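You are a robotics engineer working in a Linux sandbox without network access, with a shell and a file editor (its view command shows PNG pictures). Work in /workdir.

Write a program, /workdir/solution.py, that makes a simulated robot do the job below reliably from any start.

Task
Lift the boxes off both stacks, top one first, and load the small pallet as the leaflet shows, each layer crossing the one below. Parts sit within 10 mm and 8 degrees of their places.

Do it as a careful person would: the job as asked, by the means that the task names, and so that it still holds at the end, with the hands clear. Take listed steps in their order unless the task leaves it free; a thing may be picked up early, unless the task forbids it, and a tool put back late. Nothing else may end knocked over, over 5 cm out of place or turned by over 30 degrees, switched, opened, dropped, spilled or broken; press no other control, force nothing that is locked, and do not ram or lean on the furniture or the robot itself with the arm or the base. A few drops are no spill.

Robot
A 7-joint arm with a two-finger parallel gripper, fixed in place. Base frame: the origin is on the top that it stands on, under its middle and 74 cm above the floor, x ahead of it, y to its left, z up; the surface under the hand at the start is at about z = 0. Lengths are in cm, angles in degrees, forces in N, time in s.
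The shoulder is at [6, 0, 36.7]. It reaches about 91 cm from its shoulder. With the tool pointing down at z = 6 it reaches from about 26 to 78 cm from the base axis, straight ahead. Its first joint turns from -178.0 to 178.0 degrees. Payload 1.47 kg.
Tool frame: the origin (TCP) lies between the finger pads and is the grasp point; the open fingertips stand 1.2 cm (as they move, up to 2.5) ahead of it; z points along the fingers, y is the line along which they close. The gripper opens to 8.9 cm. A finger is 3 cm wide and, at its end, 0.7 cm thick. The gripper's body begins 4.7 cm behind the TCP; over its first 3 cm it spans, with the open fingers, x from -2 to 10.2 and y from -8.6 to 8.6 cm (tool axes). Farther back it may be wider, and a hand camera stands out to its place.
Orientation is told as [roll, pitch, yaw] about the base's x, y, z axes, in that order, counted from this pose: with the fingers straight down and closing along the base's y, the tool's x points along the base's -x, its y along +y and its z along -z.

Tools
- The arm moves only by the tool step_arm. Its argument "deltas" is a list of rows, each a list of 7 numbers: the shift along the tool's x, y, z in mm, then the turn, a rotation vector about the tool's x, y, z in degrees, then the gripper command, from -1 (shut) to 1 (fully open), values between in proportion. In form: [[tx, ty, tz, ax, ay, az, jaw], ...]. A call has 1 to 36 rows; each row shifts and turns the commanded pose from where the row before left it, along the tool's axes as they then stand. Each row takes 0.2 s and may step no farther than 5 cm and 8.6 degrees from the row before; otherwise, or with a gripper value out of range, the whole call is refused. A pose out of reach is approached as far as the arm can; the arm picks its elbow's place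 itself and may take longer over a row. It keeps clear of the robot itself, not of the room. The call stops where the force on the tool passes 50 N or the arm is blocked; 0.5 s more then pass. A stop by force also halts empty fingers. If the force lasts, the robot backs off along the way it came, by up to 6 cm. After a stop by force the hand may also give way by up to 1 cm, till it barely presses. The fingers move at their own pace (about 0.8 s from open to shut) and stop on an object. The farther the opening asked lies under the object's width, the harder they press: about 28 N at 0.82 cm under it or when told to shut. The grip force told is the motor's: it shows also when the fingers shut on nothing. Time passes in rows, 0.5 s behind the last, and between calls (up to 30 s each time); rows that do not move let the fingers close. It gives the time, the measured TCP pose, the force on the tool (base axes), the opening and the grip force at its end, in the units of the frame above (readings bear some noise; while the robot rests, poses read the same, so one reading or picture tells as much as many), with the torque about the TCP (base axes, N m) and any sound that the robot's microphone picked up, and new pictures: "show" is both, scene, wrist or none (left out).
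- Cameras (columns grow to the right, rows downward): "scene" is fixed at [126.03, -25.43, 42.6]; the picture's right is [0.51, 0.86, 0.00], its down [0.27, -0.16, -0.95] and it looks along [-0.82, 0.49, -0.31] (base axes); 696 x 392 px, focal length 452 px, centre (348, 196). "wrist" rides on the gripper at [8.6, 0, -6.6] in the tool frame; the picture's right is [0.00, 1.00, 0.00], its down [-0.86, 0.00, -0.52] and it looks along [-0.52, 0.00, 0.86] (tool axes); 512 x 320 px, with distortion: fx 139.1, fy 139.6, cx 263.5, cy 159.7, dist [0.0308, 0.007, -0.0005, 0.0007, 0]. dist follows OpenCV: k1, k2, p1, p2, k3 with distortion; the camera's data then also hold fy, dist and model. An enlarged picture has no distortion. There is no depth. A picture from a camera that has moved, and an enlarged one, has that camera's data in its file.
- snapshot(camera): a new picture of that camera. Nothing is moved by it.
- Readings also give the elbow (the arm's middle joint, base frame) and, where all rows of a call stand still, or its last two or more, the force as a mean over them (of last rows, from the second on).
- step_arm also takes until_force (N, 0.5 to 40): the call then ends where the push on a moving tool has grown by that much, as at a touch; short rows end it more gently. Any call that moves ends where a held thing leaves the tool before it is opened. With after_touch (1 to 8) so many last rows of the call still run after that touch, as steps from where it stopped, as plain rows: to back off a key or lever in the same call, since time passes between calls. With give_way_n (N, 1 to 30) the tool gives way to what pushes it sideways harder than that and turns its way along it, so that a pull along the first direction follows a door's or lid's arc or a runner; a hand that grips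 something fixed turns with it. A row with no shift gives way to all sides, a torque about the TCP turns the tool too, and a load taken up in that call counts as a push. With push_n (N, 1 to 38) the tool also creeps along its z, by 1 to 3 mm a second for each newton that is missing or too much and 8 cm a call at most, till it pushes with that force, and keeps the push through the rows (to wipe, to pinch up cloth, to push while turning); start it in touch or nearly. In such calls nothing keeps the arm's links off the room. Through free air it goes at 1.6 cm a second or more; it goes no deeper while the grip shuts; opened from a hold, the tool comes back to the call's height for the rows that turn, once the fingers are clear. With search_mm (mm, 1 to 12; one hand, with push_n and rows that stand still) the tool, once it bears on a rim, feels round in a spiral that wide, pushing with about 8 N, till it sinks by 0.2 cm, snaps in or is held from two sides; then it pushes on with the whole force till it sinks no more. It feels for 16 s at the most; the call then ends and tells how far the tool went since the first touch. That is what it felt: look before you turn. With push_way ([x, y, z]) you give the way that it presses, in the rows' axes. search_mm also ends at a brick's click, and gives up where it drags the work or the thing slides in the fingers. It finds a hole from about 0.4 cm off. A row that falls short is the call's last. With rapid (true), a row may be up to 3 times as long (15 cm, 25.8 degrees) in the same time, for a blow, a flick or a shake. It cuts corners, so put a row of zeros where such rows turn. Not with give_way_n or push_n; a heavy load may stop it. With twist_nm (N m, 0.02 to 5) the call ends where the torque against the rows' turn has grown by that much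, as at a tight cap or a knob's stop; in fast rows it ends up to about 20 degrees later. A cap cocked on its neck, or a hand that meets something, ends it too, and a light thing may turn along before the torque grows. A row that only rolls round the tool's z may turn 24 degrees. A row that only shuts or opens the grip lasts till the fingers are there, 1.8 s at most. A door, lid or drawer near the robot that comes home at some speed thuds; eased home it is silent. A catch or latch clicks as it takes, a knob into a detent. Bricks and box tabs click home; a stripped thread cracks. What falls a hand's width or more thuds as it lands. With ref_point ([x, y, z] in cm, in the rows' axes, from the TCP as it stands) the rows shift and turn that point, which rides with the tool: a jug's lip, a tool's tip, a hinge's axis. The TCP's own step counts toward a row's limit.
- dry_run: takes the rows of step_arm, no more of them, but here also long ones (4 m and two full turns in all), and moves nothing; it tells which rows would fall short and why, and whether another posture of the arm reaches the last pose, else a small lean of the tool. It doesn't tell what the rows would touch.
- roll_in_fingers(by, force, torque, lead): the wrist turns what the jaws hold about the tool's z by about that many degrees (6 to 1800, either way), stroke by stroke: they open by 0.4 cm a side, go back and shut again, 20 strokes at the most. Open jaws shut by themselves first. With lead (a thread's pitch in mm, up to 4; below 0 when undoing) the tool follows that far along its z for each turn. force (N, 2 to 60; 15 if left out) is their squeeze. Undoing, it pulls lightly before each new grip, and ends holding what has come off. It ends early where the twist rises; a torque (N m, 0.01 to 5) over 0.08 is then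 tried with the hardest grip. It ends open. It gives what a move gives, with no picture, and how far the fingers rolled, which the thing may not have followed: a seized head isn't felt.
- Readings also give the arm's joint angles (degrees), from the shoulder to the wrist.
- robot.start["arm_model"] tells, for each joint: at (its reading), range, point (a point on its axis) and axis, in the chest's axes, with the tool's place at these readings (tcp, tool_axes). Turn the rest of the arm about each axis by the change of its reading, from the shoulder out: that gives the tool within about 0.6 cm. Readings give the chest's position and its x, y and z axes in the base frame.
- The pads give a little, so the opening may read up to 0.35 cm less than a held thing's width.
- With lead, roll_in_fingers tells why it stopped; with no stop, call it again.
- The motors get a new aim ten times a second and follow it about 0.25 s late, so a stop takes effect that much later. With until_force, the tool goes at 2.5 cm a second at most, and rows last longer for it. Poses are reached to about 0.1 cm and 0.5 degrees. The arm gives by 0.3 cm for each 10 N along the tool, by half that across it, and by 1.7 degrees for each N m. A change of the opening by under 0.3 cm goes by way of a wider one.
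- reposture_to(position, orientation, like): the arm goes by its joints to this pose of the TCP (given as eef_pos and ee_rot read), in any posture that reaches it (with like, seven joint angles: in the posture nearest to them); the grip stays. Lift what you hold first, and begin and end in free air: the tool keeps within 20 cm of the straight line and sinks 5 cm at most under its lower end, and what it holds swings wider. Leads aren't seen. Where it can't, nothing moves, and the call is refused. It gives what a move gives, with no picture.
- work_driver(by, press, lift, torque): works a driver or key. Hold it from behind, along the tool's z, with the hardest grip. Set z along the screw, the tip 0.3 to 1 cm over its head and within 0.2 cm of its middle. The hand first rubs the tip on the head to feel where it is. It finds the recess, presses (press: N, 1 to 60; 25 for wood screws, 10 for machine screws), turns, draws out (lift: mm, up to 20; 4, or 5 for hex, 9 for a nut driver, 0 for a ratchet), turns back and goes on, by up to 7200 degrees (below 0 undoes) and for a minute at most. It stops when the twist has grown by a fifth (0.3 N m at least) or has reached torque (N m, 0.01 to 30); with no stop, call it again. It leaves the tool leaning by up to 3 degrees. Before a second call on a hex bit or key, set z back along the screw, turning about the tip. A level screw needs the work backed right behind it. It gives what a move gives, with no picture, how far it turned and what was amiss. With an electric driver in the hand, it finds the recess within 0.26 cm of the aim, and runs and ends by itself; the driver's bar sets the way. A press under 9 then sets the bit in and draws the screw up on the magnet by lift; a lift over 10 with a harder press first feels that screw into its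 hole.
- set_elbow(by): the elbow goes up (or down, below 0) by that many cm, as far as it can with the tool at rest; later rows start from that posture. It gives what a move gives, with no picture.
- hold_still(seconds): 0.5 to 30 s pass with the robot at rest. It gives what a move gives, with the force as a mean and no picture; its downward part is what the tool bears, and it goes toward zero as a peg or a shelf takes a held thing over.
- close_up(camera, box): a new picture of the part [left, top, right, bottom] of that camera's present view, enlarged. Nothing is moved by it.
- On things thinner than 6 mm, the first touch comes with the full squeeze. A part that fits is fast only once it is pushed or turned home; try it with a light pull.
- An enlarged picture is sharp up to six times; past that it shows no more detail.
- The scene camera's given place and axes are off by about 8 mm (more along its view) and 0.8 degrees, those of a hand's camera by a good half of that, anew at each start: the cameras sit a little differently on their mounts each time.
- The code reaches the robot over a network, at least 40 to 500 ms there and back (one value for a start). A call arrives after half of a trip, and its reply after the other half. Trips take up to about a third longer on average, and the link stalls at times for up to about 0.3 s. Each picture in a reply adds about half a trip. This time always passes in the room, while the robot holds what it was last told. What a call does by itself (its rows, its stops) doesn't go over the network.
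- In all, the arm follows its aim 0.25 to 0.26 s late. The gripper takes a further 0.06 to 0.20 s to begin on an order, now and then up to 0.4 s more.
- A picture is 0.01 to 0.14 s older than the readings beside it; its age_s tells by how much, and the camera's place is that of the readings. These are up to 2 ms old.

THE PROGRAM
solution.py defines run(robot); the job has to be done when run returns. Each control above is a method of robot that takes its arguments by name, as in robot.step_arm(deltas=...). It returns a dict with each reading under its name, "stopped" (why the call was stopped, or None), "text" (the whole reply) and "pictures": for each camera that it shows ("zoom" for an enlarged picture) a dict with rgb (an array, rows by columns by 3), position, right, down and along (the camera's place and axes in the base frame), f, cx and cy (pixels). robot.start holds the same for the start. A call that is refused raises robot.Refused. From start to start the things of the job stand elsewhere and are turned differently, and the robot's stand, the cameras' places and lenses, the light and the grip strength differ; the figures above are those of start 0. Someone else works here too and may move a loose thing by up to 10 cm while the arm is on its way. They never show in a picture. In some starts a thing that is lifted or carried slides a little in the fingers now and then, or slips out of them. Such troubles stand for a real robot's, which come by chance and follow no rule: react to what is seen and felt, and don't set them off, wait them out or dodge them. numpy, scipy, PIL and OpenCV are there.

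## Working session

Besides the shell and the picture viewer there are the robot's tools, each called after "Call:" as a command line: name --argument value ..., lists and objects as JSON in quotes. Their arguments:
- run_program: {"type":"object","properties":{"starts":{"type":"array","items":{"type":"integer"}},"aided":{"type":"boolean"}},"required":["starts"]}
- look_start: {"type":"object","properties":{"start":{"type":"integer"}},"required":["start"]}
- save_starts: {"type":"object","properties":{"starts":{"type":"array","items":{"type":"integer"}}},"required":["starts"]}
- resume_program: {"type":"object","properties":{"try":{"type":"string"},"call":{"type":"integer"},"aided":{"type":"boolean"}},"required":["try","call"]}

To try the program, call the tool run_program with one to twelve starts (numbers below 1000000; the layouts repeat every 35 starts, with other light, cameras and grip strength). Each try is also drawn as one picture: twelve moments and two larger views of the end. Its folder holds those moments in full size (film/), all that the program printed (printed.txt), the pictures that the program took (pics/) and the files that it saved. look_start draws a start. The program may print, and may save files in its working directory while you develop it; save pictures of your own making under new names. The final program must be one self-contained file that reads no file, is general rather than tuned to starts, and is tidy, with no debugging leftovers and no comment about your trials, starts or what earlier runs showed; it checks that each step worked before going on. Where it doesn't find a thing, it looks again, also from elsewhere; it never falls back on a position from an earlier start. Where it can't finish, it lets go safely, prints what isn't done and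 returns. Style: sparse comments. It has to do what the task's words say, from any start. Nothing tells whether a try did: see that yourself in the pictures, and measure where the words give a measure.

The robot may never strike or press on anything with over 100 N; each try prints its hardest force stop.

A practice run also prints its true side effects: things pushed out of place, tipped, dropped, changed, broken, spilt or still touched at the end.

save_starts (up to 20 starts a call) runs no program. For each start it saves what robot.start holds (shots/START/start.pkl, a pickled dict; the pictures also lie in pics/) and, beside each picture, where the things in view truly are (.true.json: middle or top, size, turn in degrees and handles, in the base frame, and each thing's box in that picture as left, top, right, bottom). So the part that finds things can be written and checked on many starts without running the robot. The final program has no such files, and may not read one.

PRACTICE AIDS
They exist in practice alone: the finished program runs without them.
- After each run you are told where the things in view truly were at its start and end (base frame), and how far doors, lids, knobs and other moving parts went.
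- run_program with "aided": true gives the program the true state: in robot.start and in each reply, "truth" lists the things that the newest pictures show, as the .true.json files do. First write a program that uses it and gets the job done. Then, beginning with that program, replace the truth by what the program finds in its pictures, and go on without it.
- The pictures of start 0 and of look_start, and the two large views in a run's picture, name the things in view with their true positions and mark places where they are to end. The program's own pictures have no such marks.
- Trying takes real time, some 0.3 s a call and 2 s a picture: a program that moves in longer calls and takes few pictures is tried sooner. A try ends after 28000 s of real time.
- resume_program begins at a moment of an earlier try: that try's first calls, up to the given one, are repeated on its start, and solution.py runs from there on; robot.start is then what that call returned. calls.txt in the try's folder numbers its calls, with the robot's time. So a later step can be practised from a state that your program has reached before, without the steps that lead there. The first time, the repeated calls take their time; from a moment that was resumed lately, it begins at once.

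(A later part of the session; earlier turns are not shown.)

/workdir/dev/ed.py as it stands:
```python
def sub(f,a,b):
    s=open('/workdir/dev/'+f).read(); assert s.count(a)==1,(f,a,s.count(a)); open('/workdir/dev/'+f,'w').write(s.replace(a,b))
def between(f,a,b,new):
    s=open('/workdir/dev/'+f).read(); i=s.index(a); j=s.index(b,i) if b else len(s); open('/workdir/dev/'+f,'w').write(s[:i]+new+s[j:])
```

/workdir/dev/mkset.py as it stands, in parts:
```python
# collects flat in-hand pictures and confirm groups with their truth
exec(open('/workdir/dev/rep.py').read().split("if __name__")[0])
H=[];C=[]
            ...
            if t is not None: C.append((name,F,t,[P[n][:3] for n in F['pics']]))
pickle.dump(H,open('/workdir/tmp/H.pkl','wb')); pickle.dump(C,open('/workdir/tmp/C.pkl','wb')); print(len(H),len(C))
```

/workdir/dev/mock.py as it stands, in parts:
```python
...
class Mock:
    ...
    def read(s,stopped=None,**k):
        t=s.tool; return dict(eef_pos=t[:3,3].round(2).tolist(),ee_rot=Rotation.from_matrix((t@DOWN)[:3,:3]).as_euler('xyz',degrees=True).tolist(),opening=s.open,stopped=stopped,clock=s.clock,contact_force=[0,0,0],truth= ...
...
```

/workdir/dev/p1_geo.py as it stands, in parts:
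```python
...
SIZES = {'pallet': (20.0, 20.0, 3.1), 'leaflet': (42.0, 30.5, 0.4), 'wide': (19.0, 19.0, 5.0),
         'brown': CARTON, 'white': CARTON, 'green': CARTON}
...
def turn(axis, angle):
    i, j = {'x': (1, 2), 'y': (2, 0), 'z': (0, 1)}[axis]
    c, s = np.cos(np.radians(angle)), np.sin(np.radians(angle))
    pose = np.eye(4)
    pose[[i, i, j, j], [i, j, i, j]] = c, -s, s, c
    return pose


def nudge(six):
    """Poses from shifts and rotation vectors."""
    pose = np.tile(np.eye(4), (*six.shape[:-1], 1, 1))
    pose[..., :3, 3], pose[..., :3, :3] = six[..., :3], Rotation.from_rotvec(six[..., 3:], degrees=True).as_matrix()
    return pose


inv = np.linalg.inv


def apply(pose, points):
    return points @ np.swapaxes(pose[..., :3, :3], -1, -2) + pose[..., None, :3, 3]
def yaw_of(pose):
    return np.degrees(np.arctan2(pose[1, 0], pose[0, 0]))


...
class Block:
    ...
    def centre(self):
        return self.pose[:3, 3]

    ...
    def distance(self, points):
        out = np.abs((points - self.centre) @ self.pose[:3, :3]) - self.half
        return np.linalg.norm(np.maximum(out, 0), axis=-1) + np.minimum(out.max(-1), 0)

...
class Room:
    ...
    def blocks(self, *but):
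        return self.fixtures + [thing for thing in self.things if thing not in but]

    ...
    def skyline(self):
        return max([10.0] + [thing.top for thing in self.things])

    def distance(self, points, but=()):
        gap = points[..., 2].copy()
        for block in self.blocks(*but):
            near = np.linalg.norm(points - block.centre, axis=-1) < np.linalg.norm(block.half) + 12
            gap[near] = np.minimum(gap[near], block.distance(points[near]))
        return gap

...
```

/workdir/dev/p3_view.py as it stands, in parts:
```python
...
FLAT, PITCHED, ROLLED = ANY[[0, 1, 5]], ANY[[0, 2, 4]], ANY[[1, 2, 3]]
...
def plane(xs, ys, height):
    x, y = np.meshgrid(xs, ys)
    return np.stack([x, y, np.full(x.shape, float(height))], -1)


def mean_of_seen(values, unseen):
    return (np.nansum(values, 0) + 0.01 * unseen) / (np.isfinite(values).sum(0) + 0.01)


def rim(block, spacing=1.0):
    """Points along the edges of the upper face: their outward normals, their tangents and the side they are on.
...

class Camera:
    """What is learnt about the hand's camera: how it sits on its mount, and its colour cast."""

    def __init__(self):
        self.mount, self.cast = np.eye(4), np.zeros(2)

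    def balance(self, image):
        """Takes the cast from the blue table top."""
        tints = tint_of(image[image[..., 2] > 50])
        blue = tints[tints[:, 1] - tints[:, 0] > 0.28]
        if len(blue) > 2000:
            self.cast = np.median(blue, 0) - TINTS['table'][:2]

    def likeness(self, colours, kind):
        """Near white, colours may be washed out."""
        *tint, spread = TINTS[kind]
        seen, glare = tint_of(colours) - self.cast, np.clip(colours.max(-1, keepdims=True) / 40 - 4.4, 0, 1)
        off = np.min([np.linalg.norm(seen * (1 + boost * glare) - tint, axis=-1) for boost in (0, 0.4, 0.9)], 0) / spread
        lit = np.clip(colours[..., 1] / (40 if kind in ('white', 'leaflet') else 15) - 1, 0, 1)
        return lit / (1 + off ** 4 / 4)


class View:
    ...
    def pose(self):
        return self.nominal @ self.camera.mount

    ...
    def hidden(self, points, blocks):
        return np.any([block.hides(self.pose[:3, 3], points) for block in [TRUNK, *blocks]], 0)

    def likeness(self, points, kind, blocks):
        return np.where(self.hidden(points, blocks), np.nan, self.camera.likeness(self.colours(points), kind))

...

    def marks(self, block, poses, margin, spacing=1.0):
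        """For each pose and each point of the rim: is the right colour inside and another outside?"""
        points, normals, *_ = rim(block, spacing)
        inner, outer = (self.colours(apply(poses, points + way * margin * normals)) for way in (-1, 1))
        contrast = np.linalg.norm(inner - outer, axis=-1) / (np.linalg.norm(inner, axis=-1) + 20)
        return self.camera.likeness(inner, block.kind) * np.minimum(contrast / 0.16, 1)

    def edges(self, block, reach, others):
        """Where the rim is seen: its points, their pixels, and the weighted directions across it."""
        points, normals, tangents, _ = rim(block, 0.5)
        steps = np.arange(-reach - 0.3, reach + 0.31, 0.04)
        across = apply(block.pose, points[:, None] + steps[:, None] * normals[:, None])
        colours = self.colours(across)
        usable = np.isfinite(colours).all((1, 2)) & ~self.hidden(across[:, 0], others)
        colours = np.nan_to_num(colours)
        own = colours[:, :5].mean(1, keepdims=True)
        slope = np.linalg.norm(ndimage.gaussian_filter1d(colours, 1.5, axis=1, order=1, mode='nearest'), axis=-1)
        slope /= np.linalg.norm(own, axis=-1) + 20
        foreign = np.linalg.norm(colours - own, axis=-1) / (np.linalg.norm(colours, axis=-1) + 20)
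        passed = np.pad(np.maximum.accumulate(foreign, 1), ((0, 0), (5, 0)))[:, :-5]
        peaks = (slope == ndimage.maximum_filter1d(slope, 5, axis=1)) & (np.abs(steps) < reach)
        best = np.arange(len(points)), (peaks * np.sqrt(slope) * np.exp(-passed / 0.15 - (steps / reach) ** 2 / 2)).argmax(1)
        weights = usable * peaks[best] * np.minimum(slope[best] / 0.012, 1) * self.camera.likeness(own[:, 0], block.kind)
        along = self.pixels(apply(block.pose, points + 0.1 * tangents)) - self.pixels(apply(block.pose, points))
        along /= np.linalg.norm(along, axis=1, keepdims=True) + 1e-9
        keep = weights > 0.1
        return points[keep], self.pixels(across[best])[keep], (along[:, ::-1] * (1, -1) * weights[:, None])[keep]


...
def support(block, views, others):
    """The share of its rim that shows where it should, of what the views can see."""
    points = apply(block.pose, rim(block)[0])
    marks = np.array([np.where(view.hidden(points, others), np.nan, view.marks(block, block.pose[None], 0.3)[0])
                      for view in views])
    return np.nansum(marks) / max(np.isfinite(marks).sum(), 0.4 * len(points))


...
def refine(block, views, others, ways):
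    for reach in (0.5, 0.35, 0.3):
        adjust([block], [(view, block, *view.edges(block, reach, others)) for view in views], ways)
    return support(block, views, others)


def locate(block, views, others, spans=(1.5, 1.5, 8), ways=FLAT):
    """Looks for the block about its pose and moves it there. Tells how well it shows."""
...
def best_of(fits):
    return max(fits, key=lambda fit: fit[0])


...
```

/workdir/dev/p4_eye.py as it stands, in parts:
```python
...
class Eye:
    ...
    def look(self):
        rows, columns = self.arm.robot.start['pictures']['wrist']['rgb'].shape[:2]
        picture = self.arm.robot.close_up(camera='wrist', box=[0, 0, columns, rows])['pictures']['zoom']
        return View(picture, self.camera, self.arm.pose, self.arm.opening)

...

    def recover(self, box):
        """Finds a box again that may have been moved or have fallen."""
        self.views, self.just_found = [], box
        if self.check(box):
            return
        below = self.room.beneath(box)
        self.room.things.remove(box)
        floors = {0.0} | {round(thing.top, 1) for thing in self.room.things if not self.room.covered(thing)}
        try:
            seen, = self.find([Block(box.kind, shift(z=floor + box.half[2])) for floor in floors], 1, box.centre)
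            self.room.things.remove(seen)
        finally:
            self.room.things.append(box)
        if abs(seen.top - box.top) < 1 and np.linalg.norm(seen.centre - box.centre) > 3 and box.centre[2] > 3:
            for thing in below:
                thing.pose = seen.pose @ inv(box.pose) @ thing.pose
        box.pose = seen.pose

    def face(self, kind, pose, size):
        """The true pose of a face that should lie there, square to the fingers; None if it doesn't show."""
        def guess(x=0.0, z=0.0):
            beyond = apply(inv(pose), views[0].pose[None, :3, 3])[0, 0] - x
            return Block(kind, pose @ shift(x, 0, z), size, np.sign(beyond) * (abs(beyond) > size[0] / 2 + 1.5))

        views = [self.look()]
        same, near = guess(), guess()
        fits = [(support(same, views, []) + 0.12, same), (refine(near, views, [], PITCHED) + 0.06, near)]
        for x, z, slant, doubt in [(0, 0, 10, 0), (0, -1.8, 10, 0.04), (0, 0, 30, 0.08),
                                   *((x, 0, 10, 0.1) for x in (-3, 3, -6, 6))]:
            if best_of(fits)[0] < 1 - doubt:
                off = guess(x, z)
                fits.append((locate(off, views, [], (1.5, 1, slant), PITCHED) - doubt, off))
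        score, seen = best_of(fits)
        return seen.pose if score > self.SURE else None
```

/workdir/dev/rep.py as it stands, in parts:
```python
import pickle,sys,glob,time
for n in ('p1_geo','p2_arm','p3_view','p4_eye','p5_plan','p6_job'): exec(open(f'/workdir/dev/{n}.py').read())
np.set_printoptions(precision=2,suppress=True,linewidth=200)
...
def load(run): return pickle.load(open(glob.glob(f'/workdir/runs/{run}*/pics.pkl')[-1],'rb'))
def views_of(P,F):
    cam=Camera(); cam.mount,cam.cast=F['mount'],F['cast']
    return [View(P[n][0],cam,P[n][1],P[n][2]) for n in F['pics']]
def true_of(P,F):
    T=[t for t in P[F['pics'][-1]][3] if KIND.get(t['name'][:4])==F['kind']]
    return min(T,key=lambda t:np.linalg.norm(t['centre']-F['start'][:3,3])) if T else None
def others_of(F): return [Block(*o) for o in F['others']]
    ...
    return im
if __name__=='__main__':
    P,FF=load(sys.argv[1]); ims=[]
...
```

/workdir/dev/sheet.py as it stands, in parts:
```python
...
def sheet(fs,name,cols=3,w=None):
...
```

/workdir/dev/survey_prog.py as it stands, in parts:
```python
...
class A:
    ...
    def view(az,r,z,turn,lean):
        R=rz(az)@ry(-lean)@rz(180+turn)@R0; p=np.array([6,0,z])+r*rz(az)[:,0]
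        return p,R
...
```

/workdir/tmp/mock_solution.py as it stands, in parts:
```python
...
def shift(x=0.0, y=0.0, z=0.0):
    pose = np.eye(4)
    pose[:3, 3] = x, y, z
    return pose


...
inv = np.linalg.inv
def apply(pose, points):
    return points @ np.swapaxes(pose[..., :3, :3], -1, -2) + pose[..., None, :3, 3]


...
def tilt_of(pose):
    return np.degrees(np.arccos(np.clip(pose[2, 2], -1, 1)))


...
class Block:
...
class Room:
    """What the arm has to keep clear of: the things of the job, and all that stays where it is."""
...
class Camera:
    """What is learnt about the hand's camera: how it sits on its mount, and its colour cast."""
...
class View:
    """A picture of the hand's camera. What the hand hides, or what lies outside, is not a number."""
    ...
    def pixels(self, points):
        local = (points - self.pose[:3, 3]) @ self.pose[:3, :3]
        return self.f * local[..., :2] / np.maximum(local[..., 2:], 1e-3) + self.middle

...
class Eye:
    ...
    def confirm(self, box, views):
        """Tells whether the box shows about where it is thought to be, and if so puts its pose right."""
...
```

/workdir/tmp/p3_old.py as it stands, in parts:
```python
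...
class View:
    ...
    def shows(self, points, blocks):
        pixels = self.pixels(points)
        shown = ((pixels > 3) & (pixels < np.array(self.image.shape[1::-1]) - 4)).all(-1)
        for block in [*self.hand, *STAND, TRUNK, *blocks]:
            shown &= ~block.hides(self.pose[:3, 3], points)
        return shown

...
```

```bash
cd /workdir/dev; cp p*.py bak/; python3 - <<'E'
from ed import *
sub('p3_view.py','''    """The share of its rim that shows where it should, of what the views can see."""''','''    """The share of its rim that shows where it should; what no view can see counts half."""''')
sub('p3_view.py',"return np.nansum(marks) / max(np.isfinite(marks).sum(), 0.4 * len(points))","return mean_of_seen(marks, 0.5).mean()")
sub('p3_view.py','''        usable = np.isfinite(colours).all((1, 2)) & ~self.hidden(across[:, 0], others)
        colours = np.nan_to_num(colours)
''','''        seen = np.isfinite(colours[..., 0]).cumprod(1).sum(1)
        usable = (seen > len(steps) / 2 + 3) & ~self.hidden(across[:, 0], others)
        colours = np.nan_to_num(np.take_along_axis(colours, np.minimum(np.arange(len(steps)), seen[:, None] - 1)[..., None], 1))
''')
between('p4_eye.py','    def face(self',None,'''    def face(self, kind, pose, size, anywhere):
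        """The true pose of a face that should lie there, square to the fingers; None if it doesn't show.

        It may have slid down, and just after the grip it may lie anywhere along its length.
        """
        def guess(x=0.0, down=0.0):
            moved = shift(z=-down) @ pose @ shift(x)
            beyond = apply(inv(moved), views[0].pose[None, :3, 3])[0, 0]
            return Block(kind, moved, size, np.sign(beyond) * (abs(beyond) > size[0] / 2 + 1.5))

        views = [self.look()]
        same, near = guess(), guess()
        fits = [(support(same, views, []) + B0, same), (refine(near, views, [], PITCHED) + B1, near)]
        for x, down, slant, doubt in [(0, 0.8, 6, 0), (0, 2.2, 6, 0), (0, 0, 30, B2),
                                      *((x, 0, 6, B3) for x in (-2, 2, -4.5, 4.5) if anywhere)]:
            if best_of(fits)[0] < 1 - doubt:
                off = guess(x, down)
                fits.append((locate(off, views, [], (1.5 if x else 0.6, 1, slant), PITCHED) - doubt, off))
        score, seen = best_of(fits)
        return seen.pose if score > self.SURE else None
import os
B0,B1,B2,B3=eval(os.environ.get('B','0.08,0.04,0.08,0.04'))
''')
E
cd ..; export OMP_NUM_THREADS=1; time (python3 dev/t_face.py 0 2 same1,same,down & python3 dev/t_face.py 1 2 same1,same,down; wait)
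```

```text
same1 020_start140 32 brown [-0.09  0.    0.02] [ 0.46  0.   -0.23] 7.0 False [ 2.01 -0.01  1.37]
down 020_start140 32 brown [0.16 0.   2.43] [ 0.45  0.   -0.23] 7.0 False [ 2.01 -0.01  1.37]
same 020_start140 40 brown [-0.03  0.   -0.06] [ 0.48  0.   -0.25] 7.0 False [ 1.9  -0.04  1.29]
down 020_start140 40 brown [0.1  0.   1.03] [ 0.47  0.   -0.26] 7.0 False [ 1.9  -0.04  1.29]
down 020_start162 31 brown [-0.11  0.    2.12] [-0.11  0.    2.12] 0.0 True [-1.68  0.05  1.36]
down 021_start146 31 brown [0.16 0.   1.45] [ 0.16 -0.    1.45] 0.0 True [-1.57 -0.01  1.32]
down 021_start146 49 white [0.07 0.   2.39] [ 0.25  0.   -0.35] 7.0 False [-0.11 -0.01  1.38]
down 021_start146 63 green [0.03 0.   2.16] [ 0.21  0.   -0.35] 5.0 False [-1.85 -0.01  1.46]
down 021_start146 72 green [-0.02  0.    1.13] [-0.02  0.    1.13] 0.0 True [ 0.14 -0.06  1.23]
down 021_start146 76 green [0.13 0.   2.41] [0.13 0.   2.41] 0.0 True [-1.66 -0.06  1.37]
down 021_start151 28 brown [-0.21  0.    2.37] [-0.21 -0.    2.37] 0.0 True [-0.18 -0.01  1.32]
same 162 x>0.5: 0 x>1: 0 z>0.8: 0 tilt>5: 1 [0.07 0.08 0.   0.21 0.21 0.  ]
same1 162 x>0.5: 0 x>1: 0 z>0.8: 0 tilt>5: 1 [0.09 0.08 0.   0.18 0.19 0.25]
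down 162 x>0.5: 0 x>1: 0 z>0.8: 5 tilt>5: 4 [0.12 0.14 0.67 0.22 0.26 1.88]
along 162 x>0.5: 22 x>1: 15 z>0.8: 0 tilt>5: 9 [0.15 0.13 0.65 0.94 0.24 2.63]
down 020_start140 36 brown [0.1  0.   1.03] [ 0.49  0.   -0.29] 7.0 False [ 1.85 -0.01  1.38]
down 020_start151 32 brown [-0.05  0.    0.99] [-0.05  0.    0.99] 0.0 True [-0.24  0.04  1.38]
down 021_start146 32 brown [-0.05  0.    2.  ] [-0.05  0.    2.  ] 0.0 True [-1.61 -0.01  1.36]
down 021_start149 31 brown [0.18 0.   2.29] [ 1.01  0.   -0.13] 1.0 False [-1.65 -0.03  1.29]
down 021_start153 64 green [-0.04  0.    1.16] [ 0.38  0.   -0.46] 7.0 False [ 0.46 -0.04  1.54]
same 163 x>0.5: 0 x>1: 0 z>0.8: 0 tilt>5: 0 [0.07 0.09 0.   0.21 0.2  0.31]
same1 163 x>0.5: 0 x>1: 0 z>0.8: 0 tilt>5: 0 [0.09 0.08 0.   0.19 0.2  0.04]
down 163 x>0.5: 3 x>1: 1 z>0.8: 2 tilt>5: 2 [0.1  0.13 0.61 0.25 0.28 1.74]
along 163 x>0.5: 29 x>1: 20 z>0.8: 0 tilt>5: 3 [0.15 0.12 0.49 1.44 0.21 2.08]
real	1m54.138s
user	3m43.235s
sys	0m1.896s
```

```bash
cd /workdir; cat > dev/t_conf.py <<'E'
import sys,os
src=open('/workdir/dev/rep.py').read().split("if __name__")[0]
if os.environ.get('OLD'): src=src.replace('/workdir/dev/{n}.py','/workdir/dev/bak/{n}.py')
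exec(src)
C=pickle.load(open('/workdir/tmp/C.pkl','rb'))[int(sys.argv[1])::int(sys.argv[2])]; rng=np.random.default_rng(0)
room=Room(); eye=Eye(None,room); R={'same':[],'along':[]}
for name,F,t,pics in C:
    cam=Camera(); cam.mount,cam.cast=F['mount'],F['cast']; views=[View(p,cam,tool,op) for p,tool,op in pics]
    room.fixtures=others_of(F)
    there=np.linalg.norm(F['start'][:3,3]-t['centre'])<1.6 and t['tilt']<2 and tilt_of(F['start'])<1
    for c in R:
        if c=='along' and (not there or rng.random()<0.6): continue
        box=Block(F['kind'],F['start']@shift(rng.choice([-1,1])*rng.uniform(2,6)*(c=='along'))); ok=eye.confirm(box,views)
        e=np.linalg.norm(box.centre-t['centre'])
        R[c].append((there,ok,e,tilt_of(box.pose)-t['tilt']))
        if c=='same' and (ok and e>0.55 or there and not ok): print(name,F['who'],F['kind'],F['pics'],there,ok,'%.2f'%e,'tilt %.0f/%d'%(tilt_of(box.pose),t['tilt']))
for c,r in R.items():
    r=np.array(r); th=r[:,0]>0; ok=r[:,1]>0
    print(c,len(r),'missed',(th&~ok).sum(),'wrong>0.55',(ok&(r[:,2]>.55)).sum(),'wrong>1.2',(ok&(r[:,2]>1.2)).sum(),'tilted',(ok&(abs(r[:,3])>3)).sum(),np.percentile(r[th&ok,2],(50,95)))
E
export OMP_NUM_THREADS=1; time (OLD=1 python3 dev/t_conf.py 0 1 > tmp/a.txt & python3 dev/t_conf.py 0 1 > tmp/b.txt; wait); cat tmp/a.txt; echo; cat tmp/b.txt
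```

```text
020_start144 confirm<carry_carton green [70] False True 2.85 tilt 0/0
021_start142 confirm<check white [71, 72] False True 39.52 tilt 0/0
021_start147 confirm<check wide [6, 7] True True 0.87 tilt 10/0
021_start147 confirm<check wide [13, 14] False True 0.86 tilt 10/0
021_start147 confirm<check wide [16, 17] False True 0.86 tilt 10/0
021_start147 confirm<check wide [19, 20] False True 0.86 tilt 10/0
021_start147 confirm<check wide [22, 23] False True 0.86 tilt 10/0
021_start147 confirm<check wide [25, 26] False True 0.87 tilt 10/0
021_start147 confirm<check wide [28, 29] False True 0.87 tilt 10/0
021_start147 confirm<check wide [31, 32] False True 0.87 tilt 10/0
021_start147 confirm<check wide [34, 35] False True 0.85 tilt 10/0
021_start147 confirm<check wide [37, 38] False True 0.85 tilt 10/0
021_start150 confirm<check brown [36, 37] False True 0.57 tilt 5/0
021_start150 confirm<check brown [54, 55] False True 3.31 tilt 32/90
021_start151 confirm<check white [49, 50] False True 0.93 tilt 0/0
same 870 missed 0 wrong>0.55 15 wrong>1.2 3 tilted 14 [0.14 0.25]
along 333 missed 1 wrong>0.55 9 wrong>1.2 1 tilted 0 [0.14 0.36]

020_start144 confirm<carry_carton green [70] False True 2.85 tilt 0/0
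021_start147 confirm<check wide [6, 7] True True 0.87 tilt 10/0
021_start147 confirm<check wide [13, 14] False True 0.86 tilt 10/0
021_start147 confirm<check wide [16, 17] False True 0.86 tilt 10/0
021_start147 confirm<check wide [19, 20] False True 0.86 tilt 10/0
021_start147 confirm<check wide [22, 23] False True 0.86 tilt 10/0
021_start147 confirm<check wide [25, 26] False True 0.87 tilt 10/0
021_start147 confirm<check wide [28, 29] False True 0.87 tilt 10/0
021_start147 confirm<check wide [31, 32] False True 0.87 tilt 10/0
021_start147 confirm<check wide [34, 35] False True 0.85 tilt 10/0
021_start147 confirm<check wide [37, 38] False True 0.85 tilt 10/0
021_start150 confirm<check brown [54, 55] False True 3.31 tilt 32/90
021_start151 confirm<check white [49, 50] False True 0.93 tilt 0/0
same 870 missed 0 wrong>0.55 13 wrong>1.2 2 tilted 13 [0.14 0.25]
along 333 missed 1 wrong>0.55 9 wrong>1.2 1 tilted 0 [0.14 0.36]
real	4m53.154s
user	8m43.243s
sys	0m53.010s
```

```bash
cd /workdir; cat > tmp/t.py <<'E'
exec(open('/workdir/dev/rep.py').read().split("if __name__")[0])
ims=[]
def crop(run,n,pt,half=80,S=4):
    P,FF=pickle.load(open(sorted(glob.glob(f'/workdir/runs/*{run}/pics.pkl'))[-1],'rb'))
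    v=View(P[n][0],Camera(),P[n][1],P[n][2]); c=v.pixels(np.array([pt],float))[0].astype(int)
    im=np.pad(P[n][0]['rgb'],((half,half),(half,half),(0,0)))[c[1]:c[1]+2*half,c[0]:c[0]+2*half,::-1]
    ims.append(cv2.resize(im,(480,480),interpolation=cv2.INTER_CUBIC))
crop('150',54,(60.5,19.7,3),60); crop('150',55,(60.5,19.7,3),60); crop('150',32,(60.5,19.7,3),60);crop('150',35,(60.5,19.7,3),60)
crop('142',57,(35.6,-.5,11),70); crop('142',60,(35.6,-.5,11),70); crop('147',12,(20,-20,6),110); crop('147',10,(55.6,35.4,7),70)
sheet(ims,'/workdir/tmp/s.png',4)
E
python3 tmp/t.py
```

```text
(no output)
```

View /workdir/tmp/s.png

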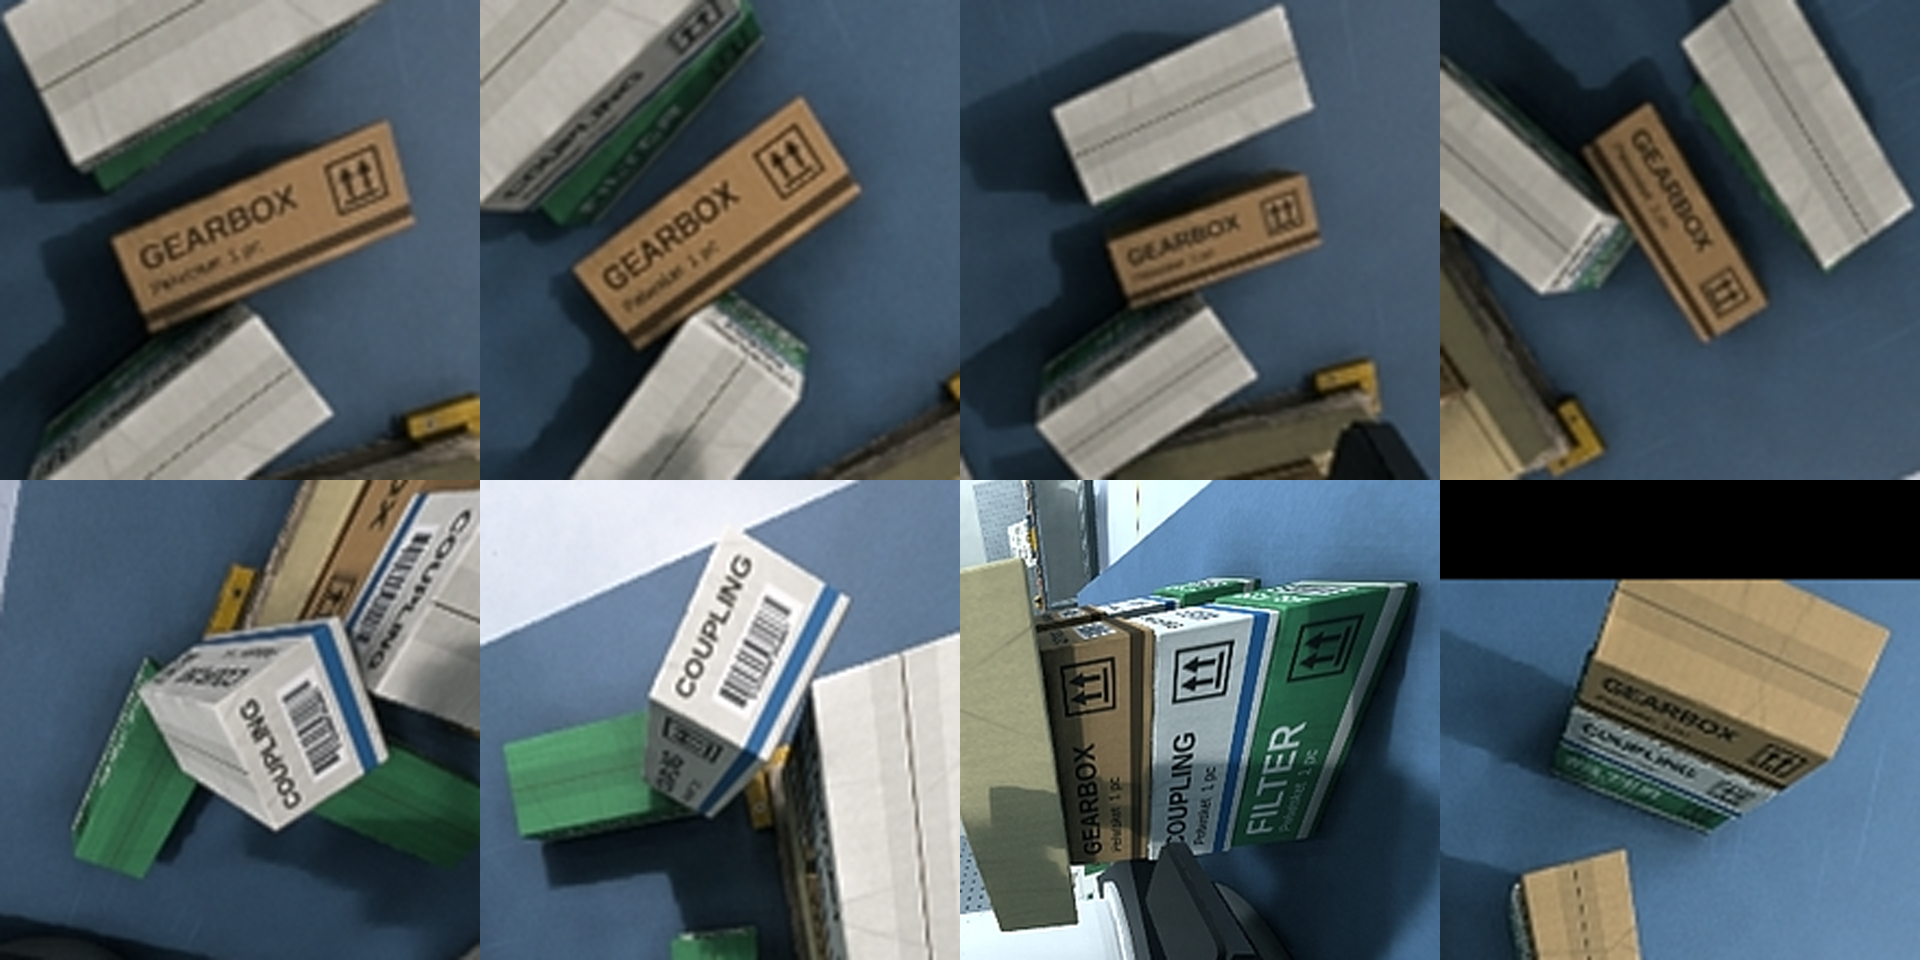

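```bash
cd /workdir/dev; python3 - <<'E'
from ed import *
sub('p3_view.py','''class Camera:''','''def frame_of(block):
    """Points along all twelve edges, each with the normals of the two faces that meet there."""
    rows = []
    for (along, first, second), a, b in itertools.product([np.roll(np.eye(3), i, 0) for i in range(3)], (-1, 1), (-1, 1)):
        shares = np.linspace(-1, 1, 2 * int(along @ block.half / 1.2) + 3)[1::2]
        rows += [((share * along + a * first + b * second) * block.half, a * first, b * second) for share in shares]
    return np.swapaxes(rows, 0, 1)


def contrast(a, b):
    return np.linalg.norm(a - b, axis=-1) / (np.linalg.norm(a, axis=-1) + 20)


class Camera:''')
between('p3_view.py','    def marks(self','    def edges(','''    def mark(self, kind, inner, outer):
        """For pairs of points: is the right colour at the inner one and another at the outer one?"""
        inner, outer = self.colours(inner), self.colours(outer)
        return self.camera.likeness(inner, kind) * np.minimum(contrast(inner, outer) / 0.16, 1)

    def marks(self, block, poses, margin, spacing=1.0):
        points, normals, *_ = rim(block, spacing)
        return self.mark(block.kind, *(apply(poses, points + way * margin * normals) for way in (-1, 1)))

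    def outline(self, block, poses, margin, others):
        """How well the block's outline shows at each pose, and the band that runs round a carton's foot."""
        points, first, second = frame_of(block)
        rays = apply(inv(poses), self.pose[None, :3, 3]) - points
        facing = [(rays * normal).sum(-1) / np.linalg.norm(rays, axis=-1) for normal in (first, second)]
        foot, out = first[:, 2] + second[:, 2] < 0, margin * (first + second)
        inner = points - out
        inner[:, 2] = np.maximum(inner[:, 2], 1.1 - block.half[2])
        marks = self.mark(block.kind, apply(poses, inner), apply(poses, points + out))
        band, above, top = (self.colours(apply(poses, points[foot] + (0, 0, z))) for z in (0.57, 1.15, 4.3))
        stripe = np.clip((np.minimum(contrast(above, band), contrast(top, band)) - contrast(top, above)) / 0.2, 0, 1)
        hidden = self.hidden(apply(poses, points), others) if others else np.zeros(marks.shape, bool)
        seen = (np.maximum(*facing) * (np.minimum(*facing) < 0) > 0)
        shown = np.where(first[:, 2] == 0, *facing)[:, foot].clip(0.2, 0.5) - 0.2
        return (np.average(np.where(hidden | np.isnan(marks), 0.5, marks), 1, seen + 1e-9)
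                + BAND * (np.nan_to_num(stripe) * shown * ~hidden[:, foot]).sum(1) / (shown.sum(1) + 0.5))

''')
open('p3_view.py','a').write('''

def hunt(box, views, room, spots):
    """The likeliest pose of a box that may lie any way up with its middle at one of the spots, and how well it shows."""
    def merit(poses, margin, others=()):
        gap = room.distance(apply(poses, frame_of(box)[0]), [box]).min(1)
        return (np.mean([view.outline(box, poses, margin, others) for view in views], 0)
                - 0.04 * np.minimum(np.abs(gap), 4) + 0.02 * (poses[:, 2, 2] > 0.8))

    def climb(poses, margin, others=()):
        for spread in np.repeat((1, 0.6, 0.3), 3):
            steps = random.normal(size=(len(poses), 40, 6)) * (0.5, 0.5, 0.5, 7, 4, 4) * margin * spread
            steps[:, 0] = 0
            tries = poses[:, None] @ nudge(steps)
            merits = merit(tries.reshape(-1, 4, 4), margin, others).reshape(len(poses), -1)
            poses = tries[np.arange(len(poses)), merits.argmax(1)]
        return poses[np.argsort(-merits.max(1))], merits.max()

    random, count = np.random.default_rng(len(views)), 20000
    ways = np.hstack([random.choice(spots, count), np.outer(random.uniform(0, 360, count), (0, 0, 1))])
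    leans = random.normal(size=(count, 6)) * (0, 0, 0, 25, 20, 0) * random.integers(2, size=(count, 1))
    poses = nudge(ways) @ nudge(leans) @ random.choice(SIDES, count)
    poses = poses[np.argsort(-merit(poses, 1.1))]
    poses = climb(poses[:60], 1.0)[0]
    rolls = [pose @ turn('x', roll) for pose in poses[:6] for roll in range(0, 360, 90)]
    poses = climb(np.array(rolls), 0.5)[0]
    poses, score = climb(poses[:6], 0.25, room.blocks(box))
    return score, poses[0]
BAND=0.3
''')
sub('p1_geo.py','''inv = np.linalg.inv
''','''inv = np.linalg.inv
# The turns that bring each side of a box up: top, bottom, flanks, ends.
SIDES = np.array([turn('x', angle) for angle in (0, 180, 90, -90)] + [turn('y', angle) for angle in (90, -90)])
''')
sub('p4_eye.py','''    def recover(self, box):''','''    def spots(self, box, views, point):
        """Where the middle of a lost box may be, going by its colour."""
        span, others = np.arange(-26, 27), self.room.blocks(box)
        grid = np.array([plane(point[0] + span, point[1] + span, z) for z in np.arange(2.5, self.room.skyline() + 4)])
        share = mean_of_seen([[view.likeness(layer, box.kind, others) for layer in grid] for view in views], 0.3)
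        gap = self.room.distance(grid, [box])
        share = ndimage.uniform_filter(share, 3) * (gap > 1.6) * (gap < 7) * (self.room.table.distance(grid) < 0)
        return grid[share > np.clip(share.max() - 0.3, 0.35, 0.5)]

    def recover(self, box):''')
E
cat > t_hunt.py <<'E'
exec(open('/workdir/dev/rep.py').read().split("if __name__")[0])
def truth_room(P,F,t):
    room=Room(); room.fixtures=[]; room.things=[]
    for o in others_of(F): (room.things if o.kind in SIZES and o.kind!='leaflet' else room.fixtures).append(o)
    return room
def drawbox(v,raw,b):
    im=cv2.resize(np.ascontiguousarray(raw[...,::-1]),None,fx=3,fy=3,interpolation=cv2.INTER_CUBIC)
    pts,f,s=frame_of(b)
    for p,foot in zip(v.pixels(apply(b.pose,pts)),f[:,2]+s[:,2]<0): cv2.circle(im,tuple(np.clip((p+.5)*3,-99,9999).astype(int)),2,(0,255,255) if foot else (0,0,255),-1)
    c=np.clip((v.pixels(b.centre[None])[0]*3).astype(int),0,(1535,959)); return np.pad(im,((160,160),(160,160),(0,0)))[c[1]:c[1]+320,c[0]:c[0]+320]
if __name__=='__main__':
  ims=[]
  for a in sys.argv[1:]:
    run,ns=a.split(':'); ns=list(map(int,ns.split(','))); P,FF=pickle.load(open(sorted(glob.glob(f'/workdir/runs/*{run}/pics.pkl'))[-1],'rb'))
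    F=dict([F for F in FF if ns[0] in F['pics']][0]); F['pics']=ns; views=views_of(P,F); room=truth_room(P,F,None)
    box=Block(F['kind'],F['start']); eye=Eye(None,room); t0=time.time()
    spots=eye.spots(box,views,box.centre); t1=time.time(); s,box.pose=hunt(box,views,room,spots); t=true_of(P,dict(F,start=box.pose))
    print(a,F['kind'],len(spots),'%.1f %.1f s'%(t1-t0,time.time()-t1),'score %.2f'%s,box.centre-t['centre'],'tilt %.0f/%d'%(tilt_of(box.pose),t['tilt']),'yaw %.0f/%d'%(yaw_of(box.pose),t['yaw']))
    ims+=[drawbox(v,P[n][0]['rgb'],box) for v,n in zip(views,ns)]
  sheet(ims,'/workdir/tmp/s.png',6)
E
cd ..; grep -A12 "held thing" runs/021*151/log.txt runs/021*140/log.txt | grep -o "confirm<check [a-z]* pic [][0-9, ]*" | uniq; OMP_NUM_THREADS=1 python3 dev/t_hunt.py 150:32,33,34,35 150:54,55 142:57,58,59,60 151:49,50 147:6,7
```

```text
confirm<check white pic [49, 50] 
confirm<check green pic [85, 86] 
confirm<check green pic [59, 60] 
confirm<check green pic [61, 62] Traceback (most recent call last):
  File "/workdir/dev/t_hunt.py", line 17, in <module>
    spots=eye.spots(box,views,box.centre); t1=time.time(); s,box.pose=hunt(box,views,room,spots); t=true_of(P,dict(F,start=box.pose))
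                                                                      ~~~~^^^^^^^^^^^^^^^^^^^^^^
  File "<string>", line 266, in hunt
  File "<string>", line 256, in climb
  File "<string>", line 49, in nudge
  File "scipy/spatial/transform/_rotation.pyx", line 1280, in scipy.spatial.transform._rotation.Rotation.from_rotvec
ValueError: Expected `rot_vec` to have shape (3,) or (N, 3), got (60, 40, 3)
```

View /workdir/tmp/s.png

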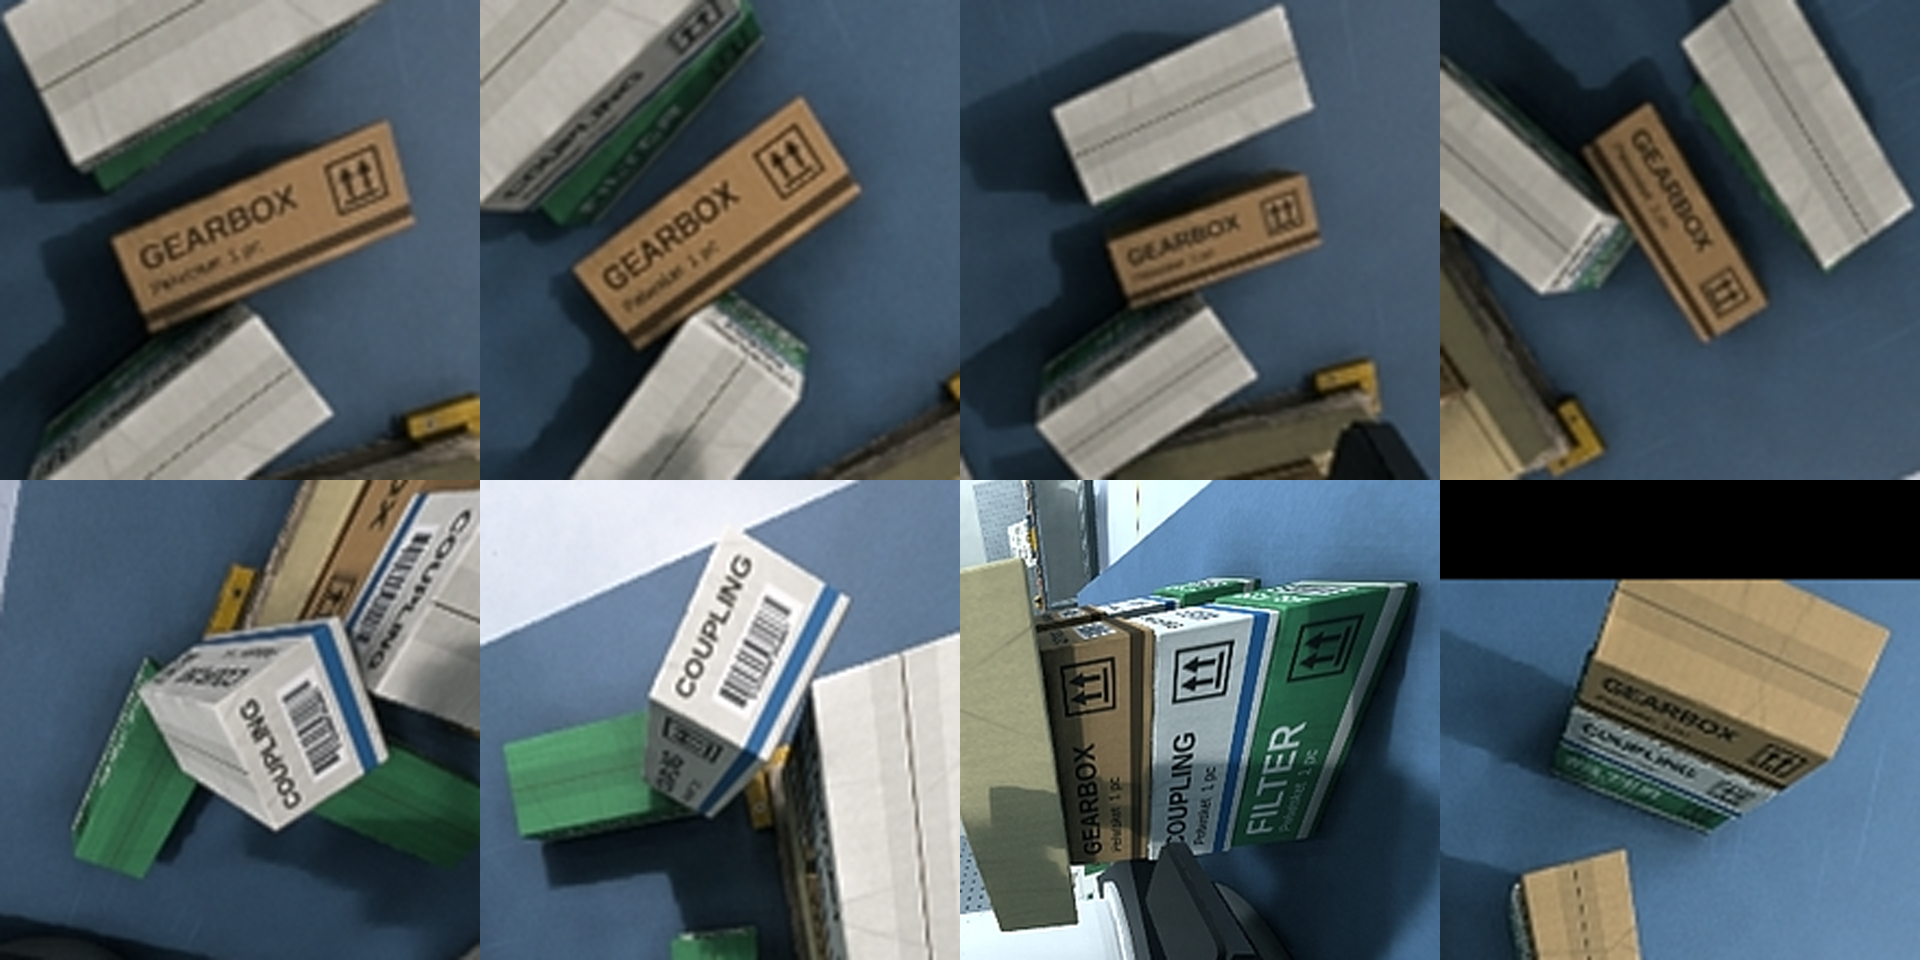

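```bash
cd /workdir/dev; python3 - <<'E'
from ed import *
sub('p3_view.py','''            steps = random.normal(size=(len(poses), 40, 6)) * (0.5, 0.5, 0.5, 7, 4, 4) * margin * spread
            steps[:, 0] = 0
            tries = poses[:, None] @ nudge(steps)
''','''            steps = random.normal(size=(40, 6)) * (0.5, 0.5, 0.5, 7, 4, 4) * margin * spread
            steps[0] = 0
            tries = poses[:, None] @ nudge(steps)
''')
E
cd ..; OMP_NUM_THREADS=1 python3 dev/t_hunt.py 150:32,33,34,35 150:54,55 142:57,58,59,60 151:49,50 151:85,86 140:59,60,61,62 147:6,7
```

```text
150:32,33,34,35 brown 1869 0.4 7.7 s score 1.16 [-0.39 -0.18 -0.05] tilt 100/90 yaw 139/139
150:54,55 brown 1389 0.2 4.9 s score 1.15 [-0.06 -0.07 -0.01] tilt 91/90 yaw 139/139
142:57,58,59,60 white 6363 0.5 7.8 s score 1.03 [0.16 0.13 0.32] tilt 80/80 yaw -4/-6
151:49,50 white 4739 0.3 5.4 s score 1.05 [0.1  0.37 0.4 ] tilt 74/0 yaw -158/20
151:85,86 green 599 0.3 4.4 s score 0.88 [-0.69  0.84 -0.02] tilt 89/0 yaw 26/25
140:59,60,61,62 green 939 0.5 6.8 s score 0.99 [-0.11  0.46  0.53] tilt 74/0 yaw -133/-133
147:6,7 wide 4942 0.1 4.9 s score 0.90 [ 0.05 -0.27 -2.58] tilt 18/0 yaw -50/39
```

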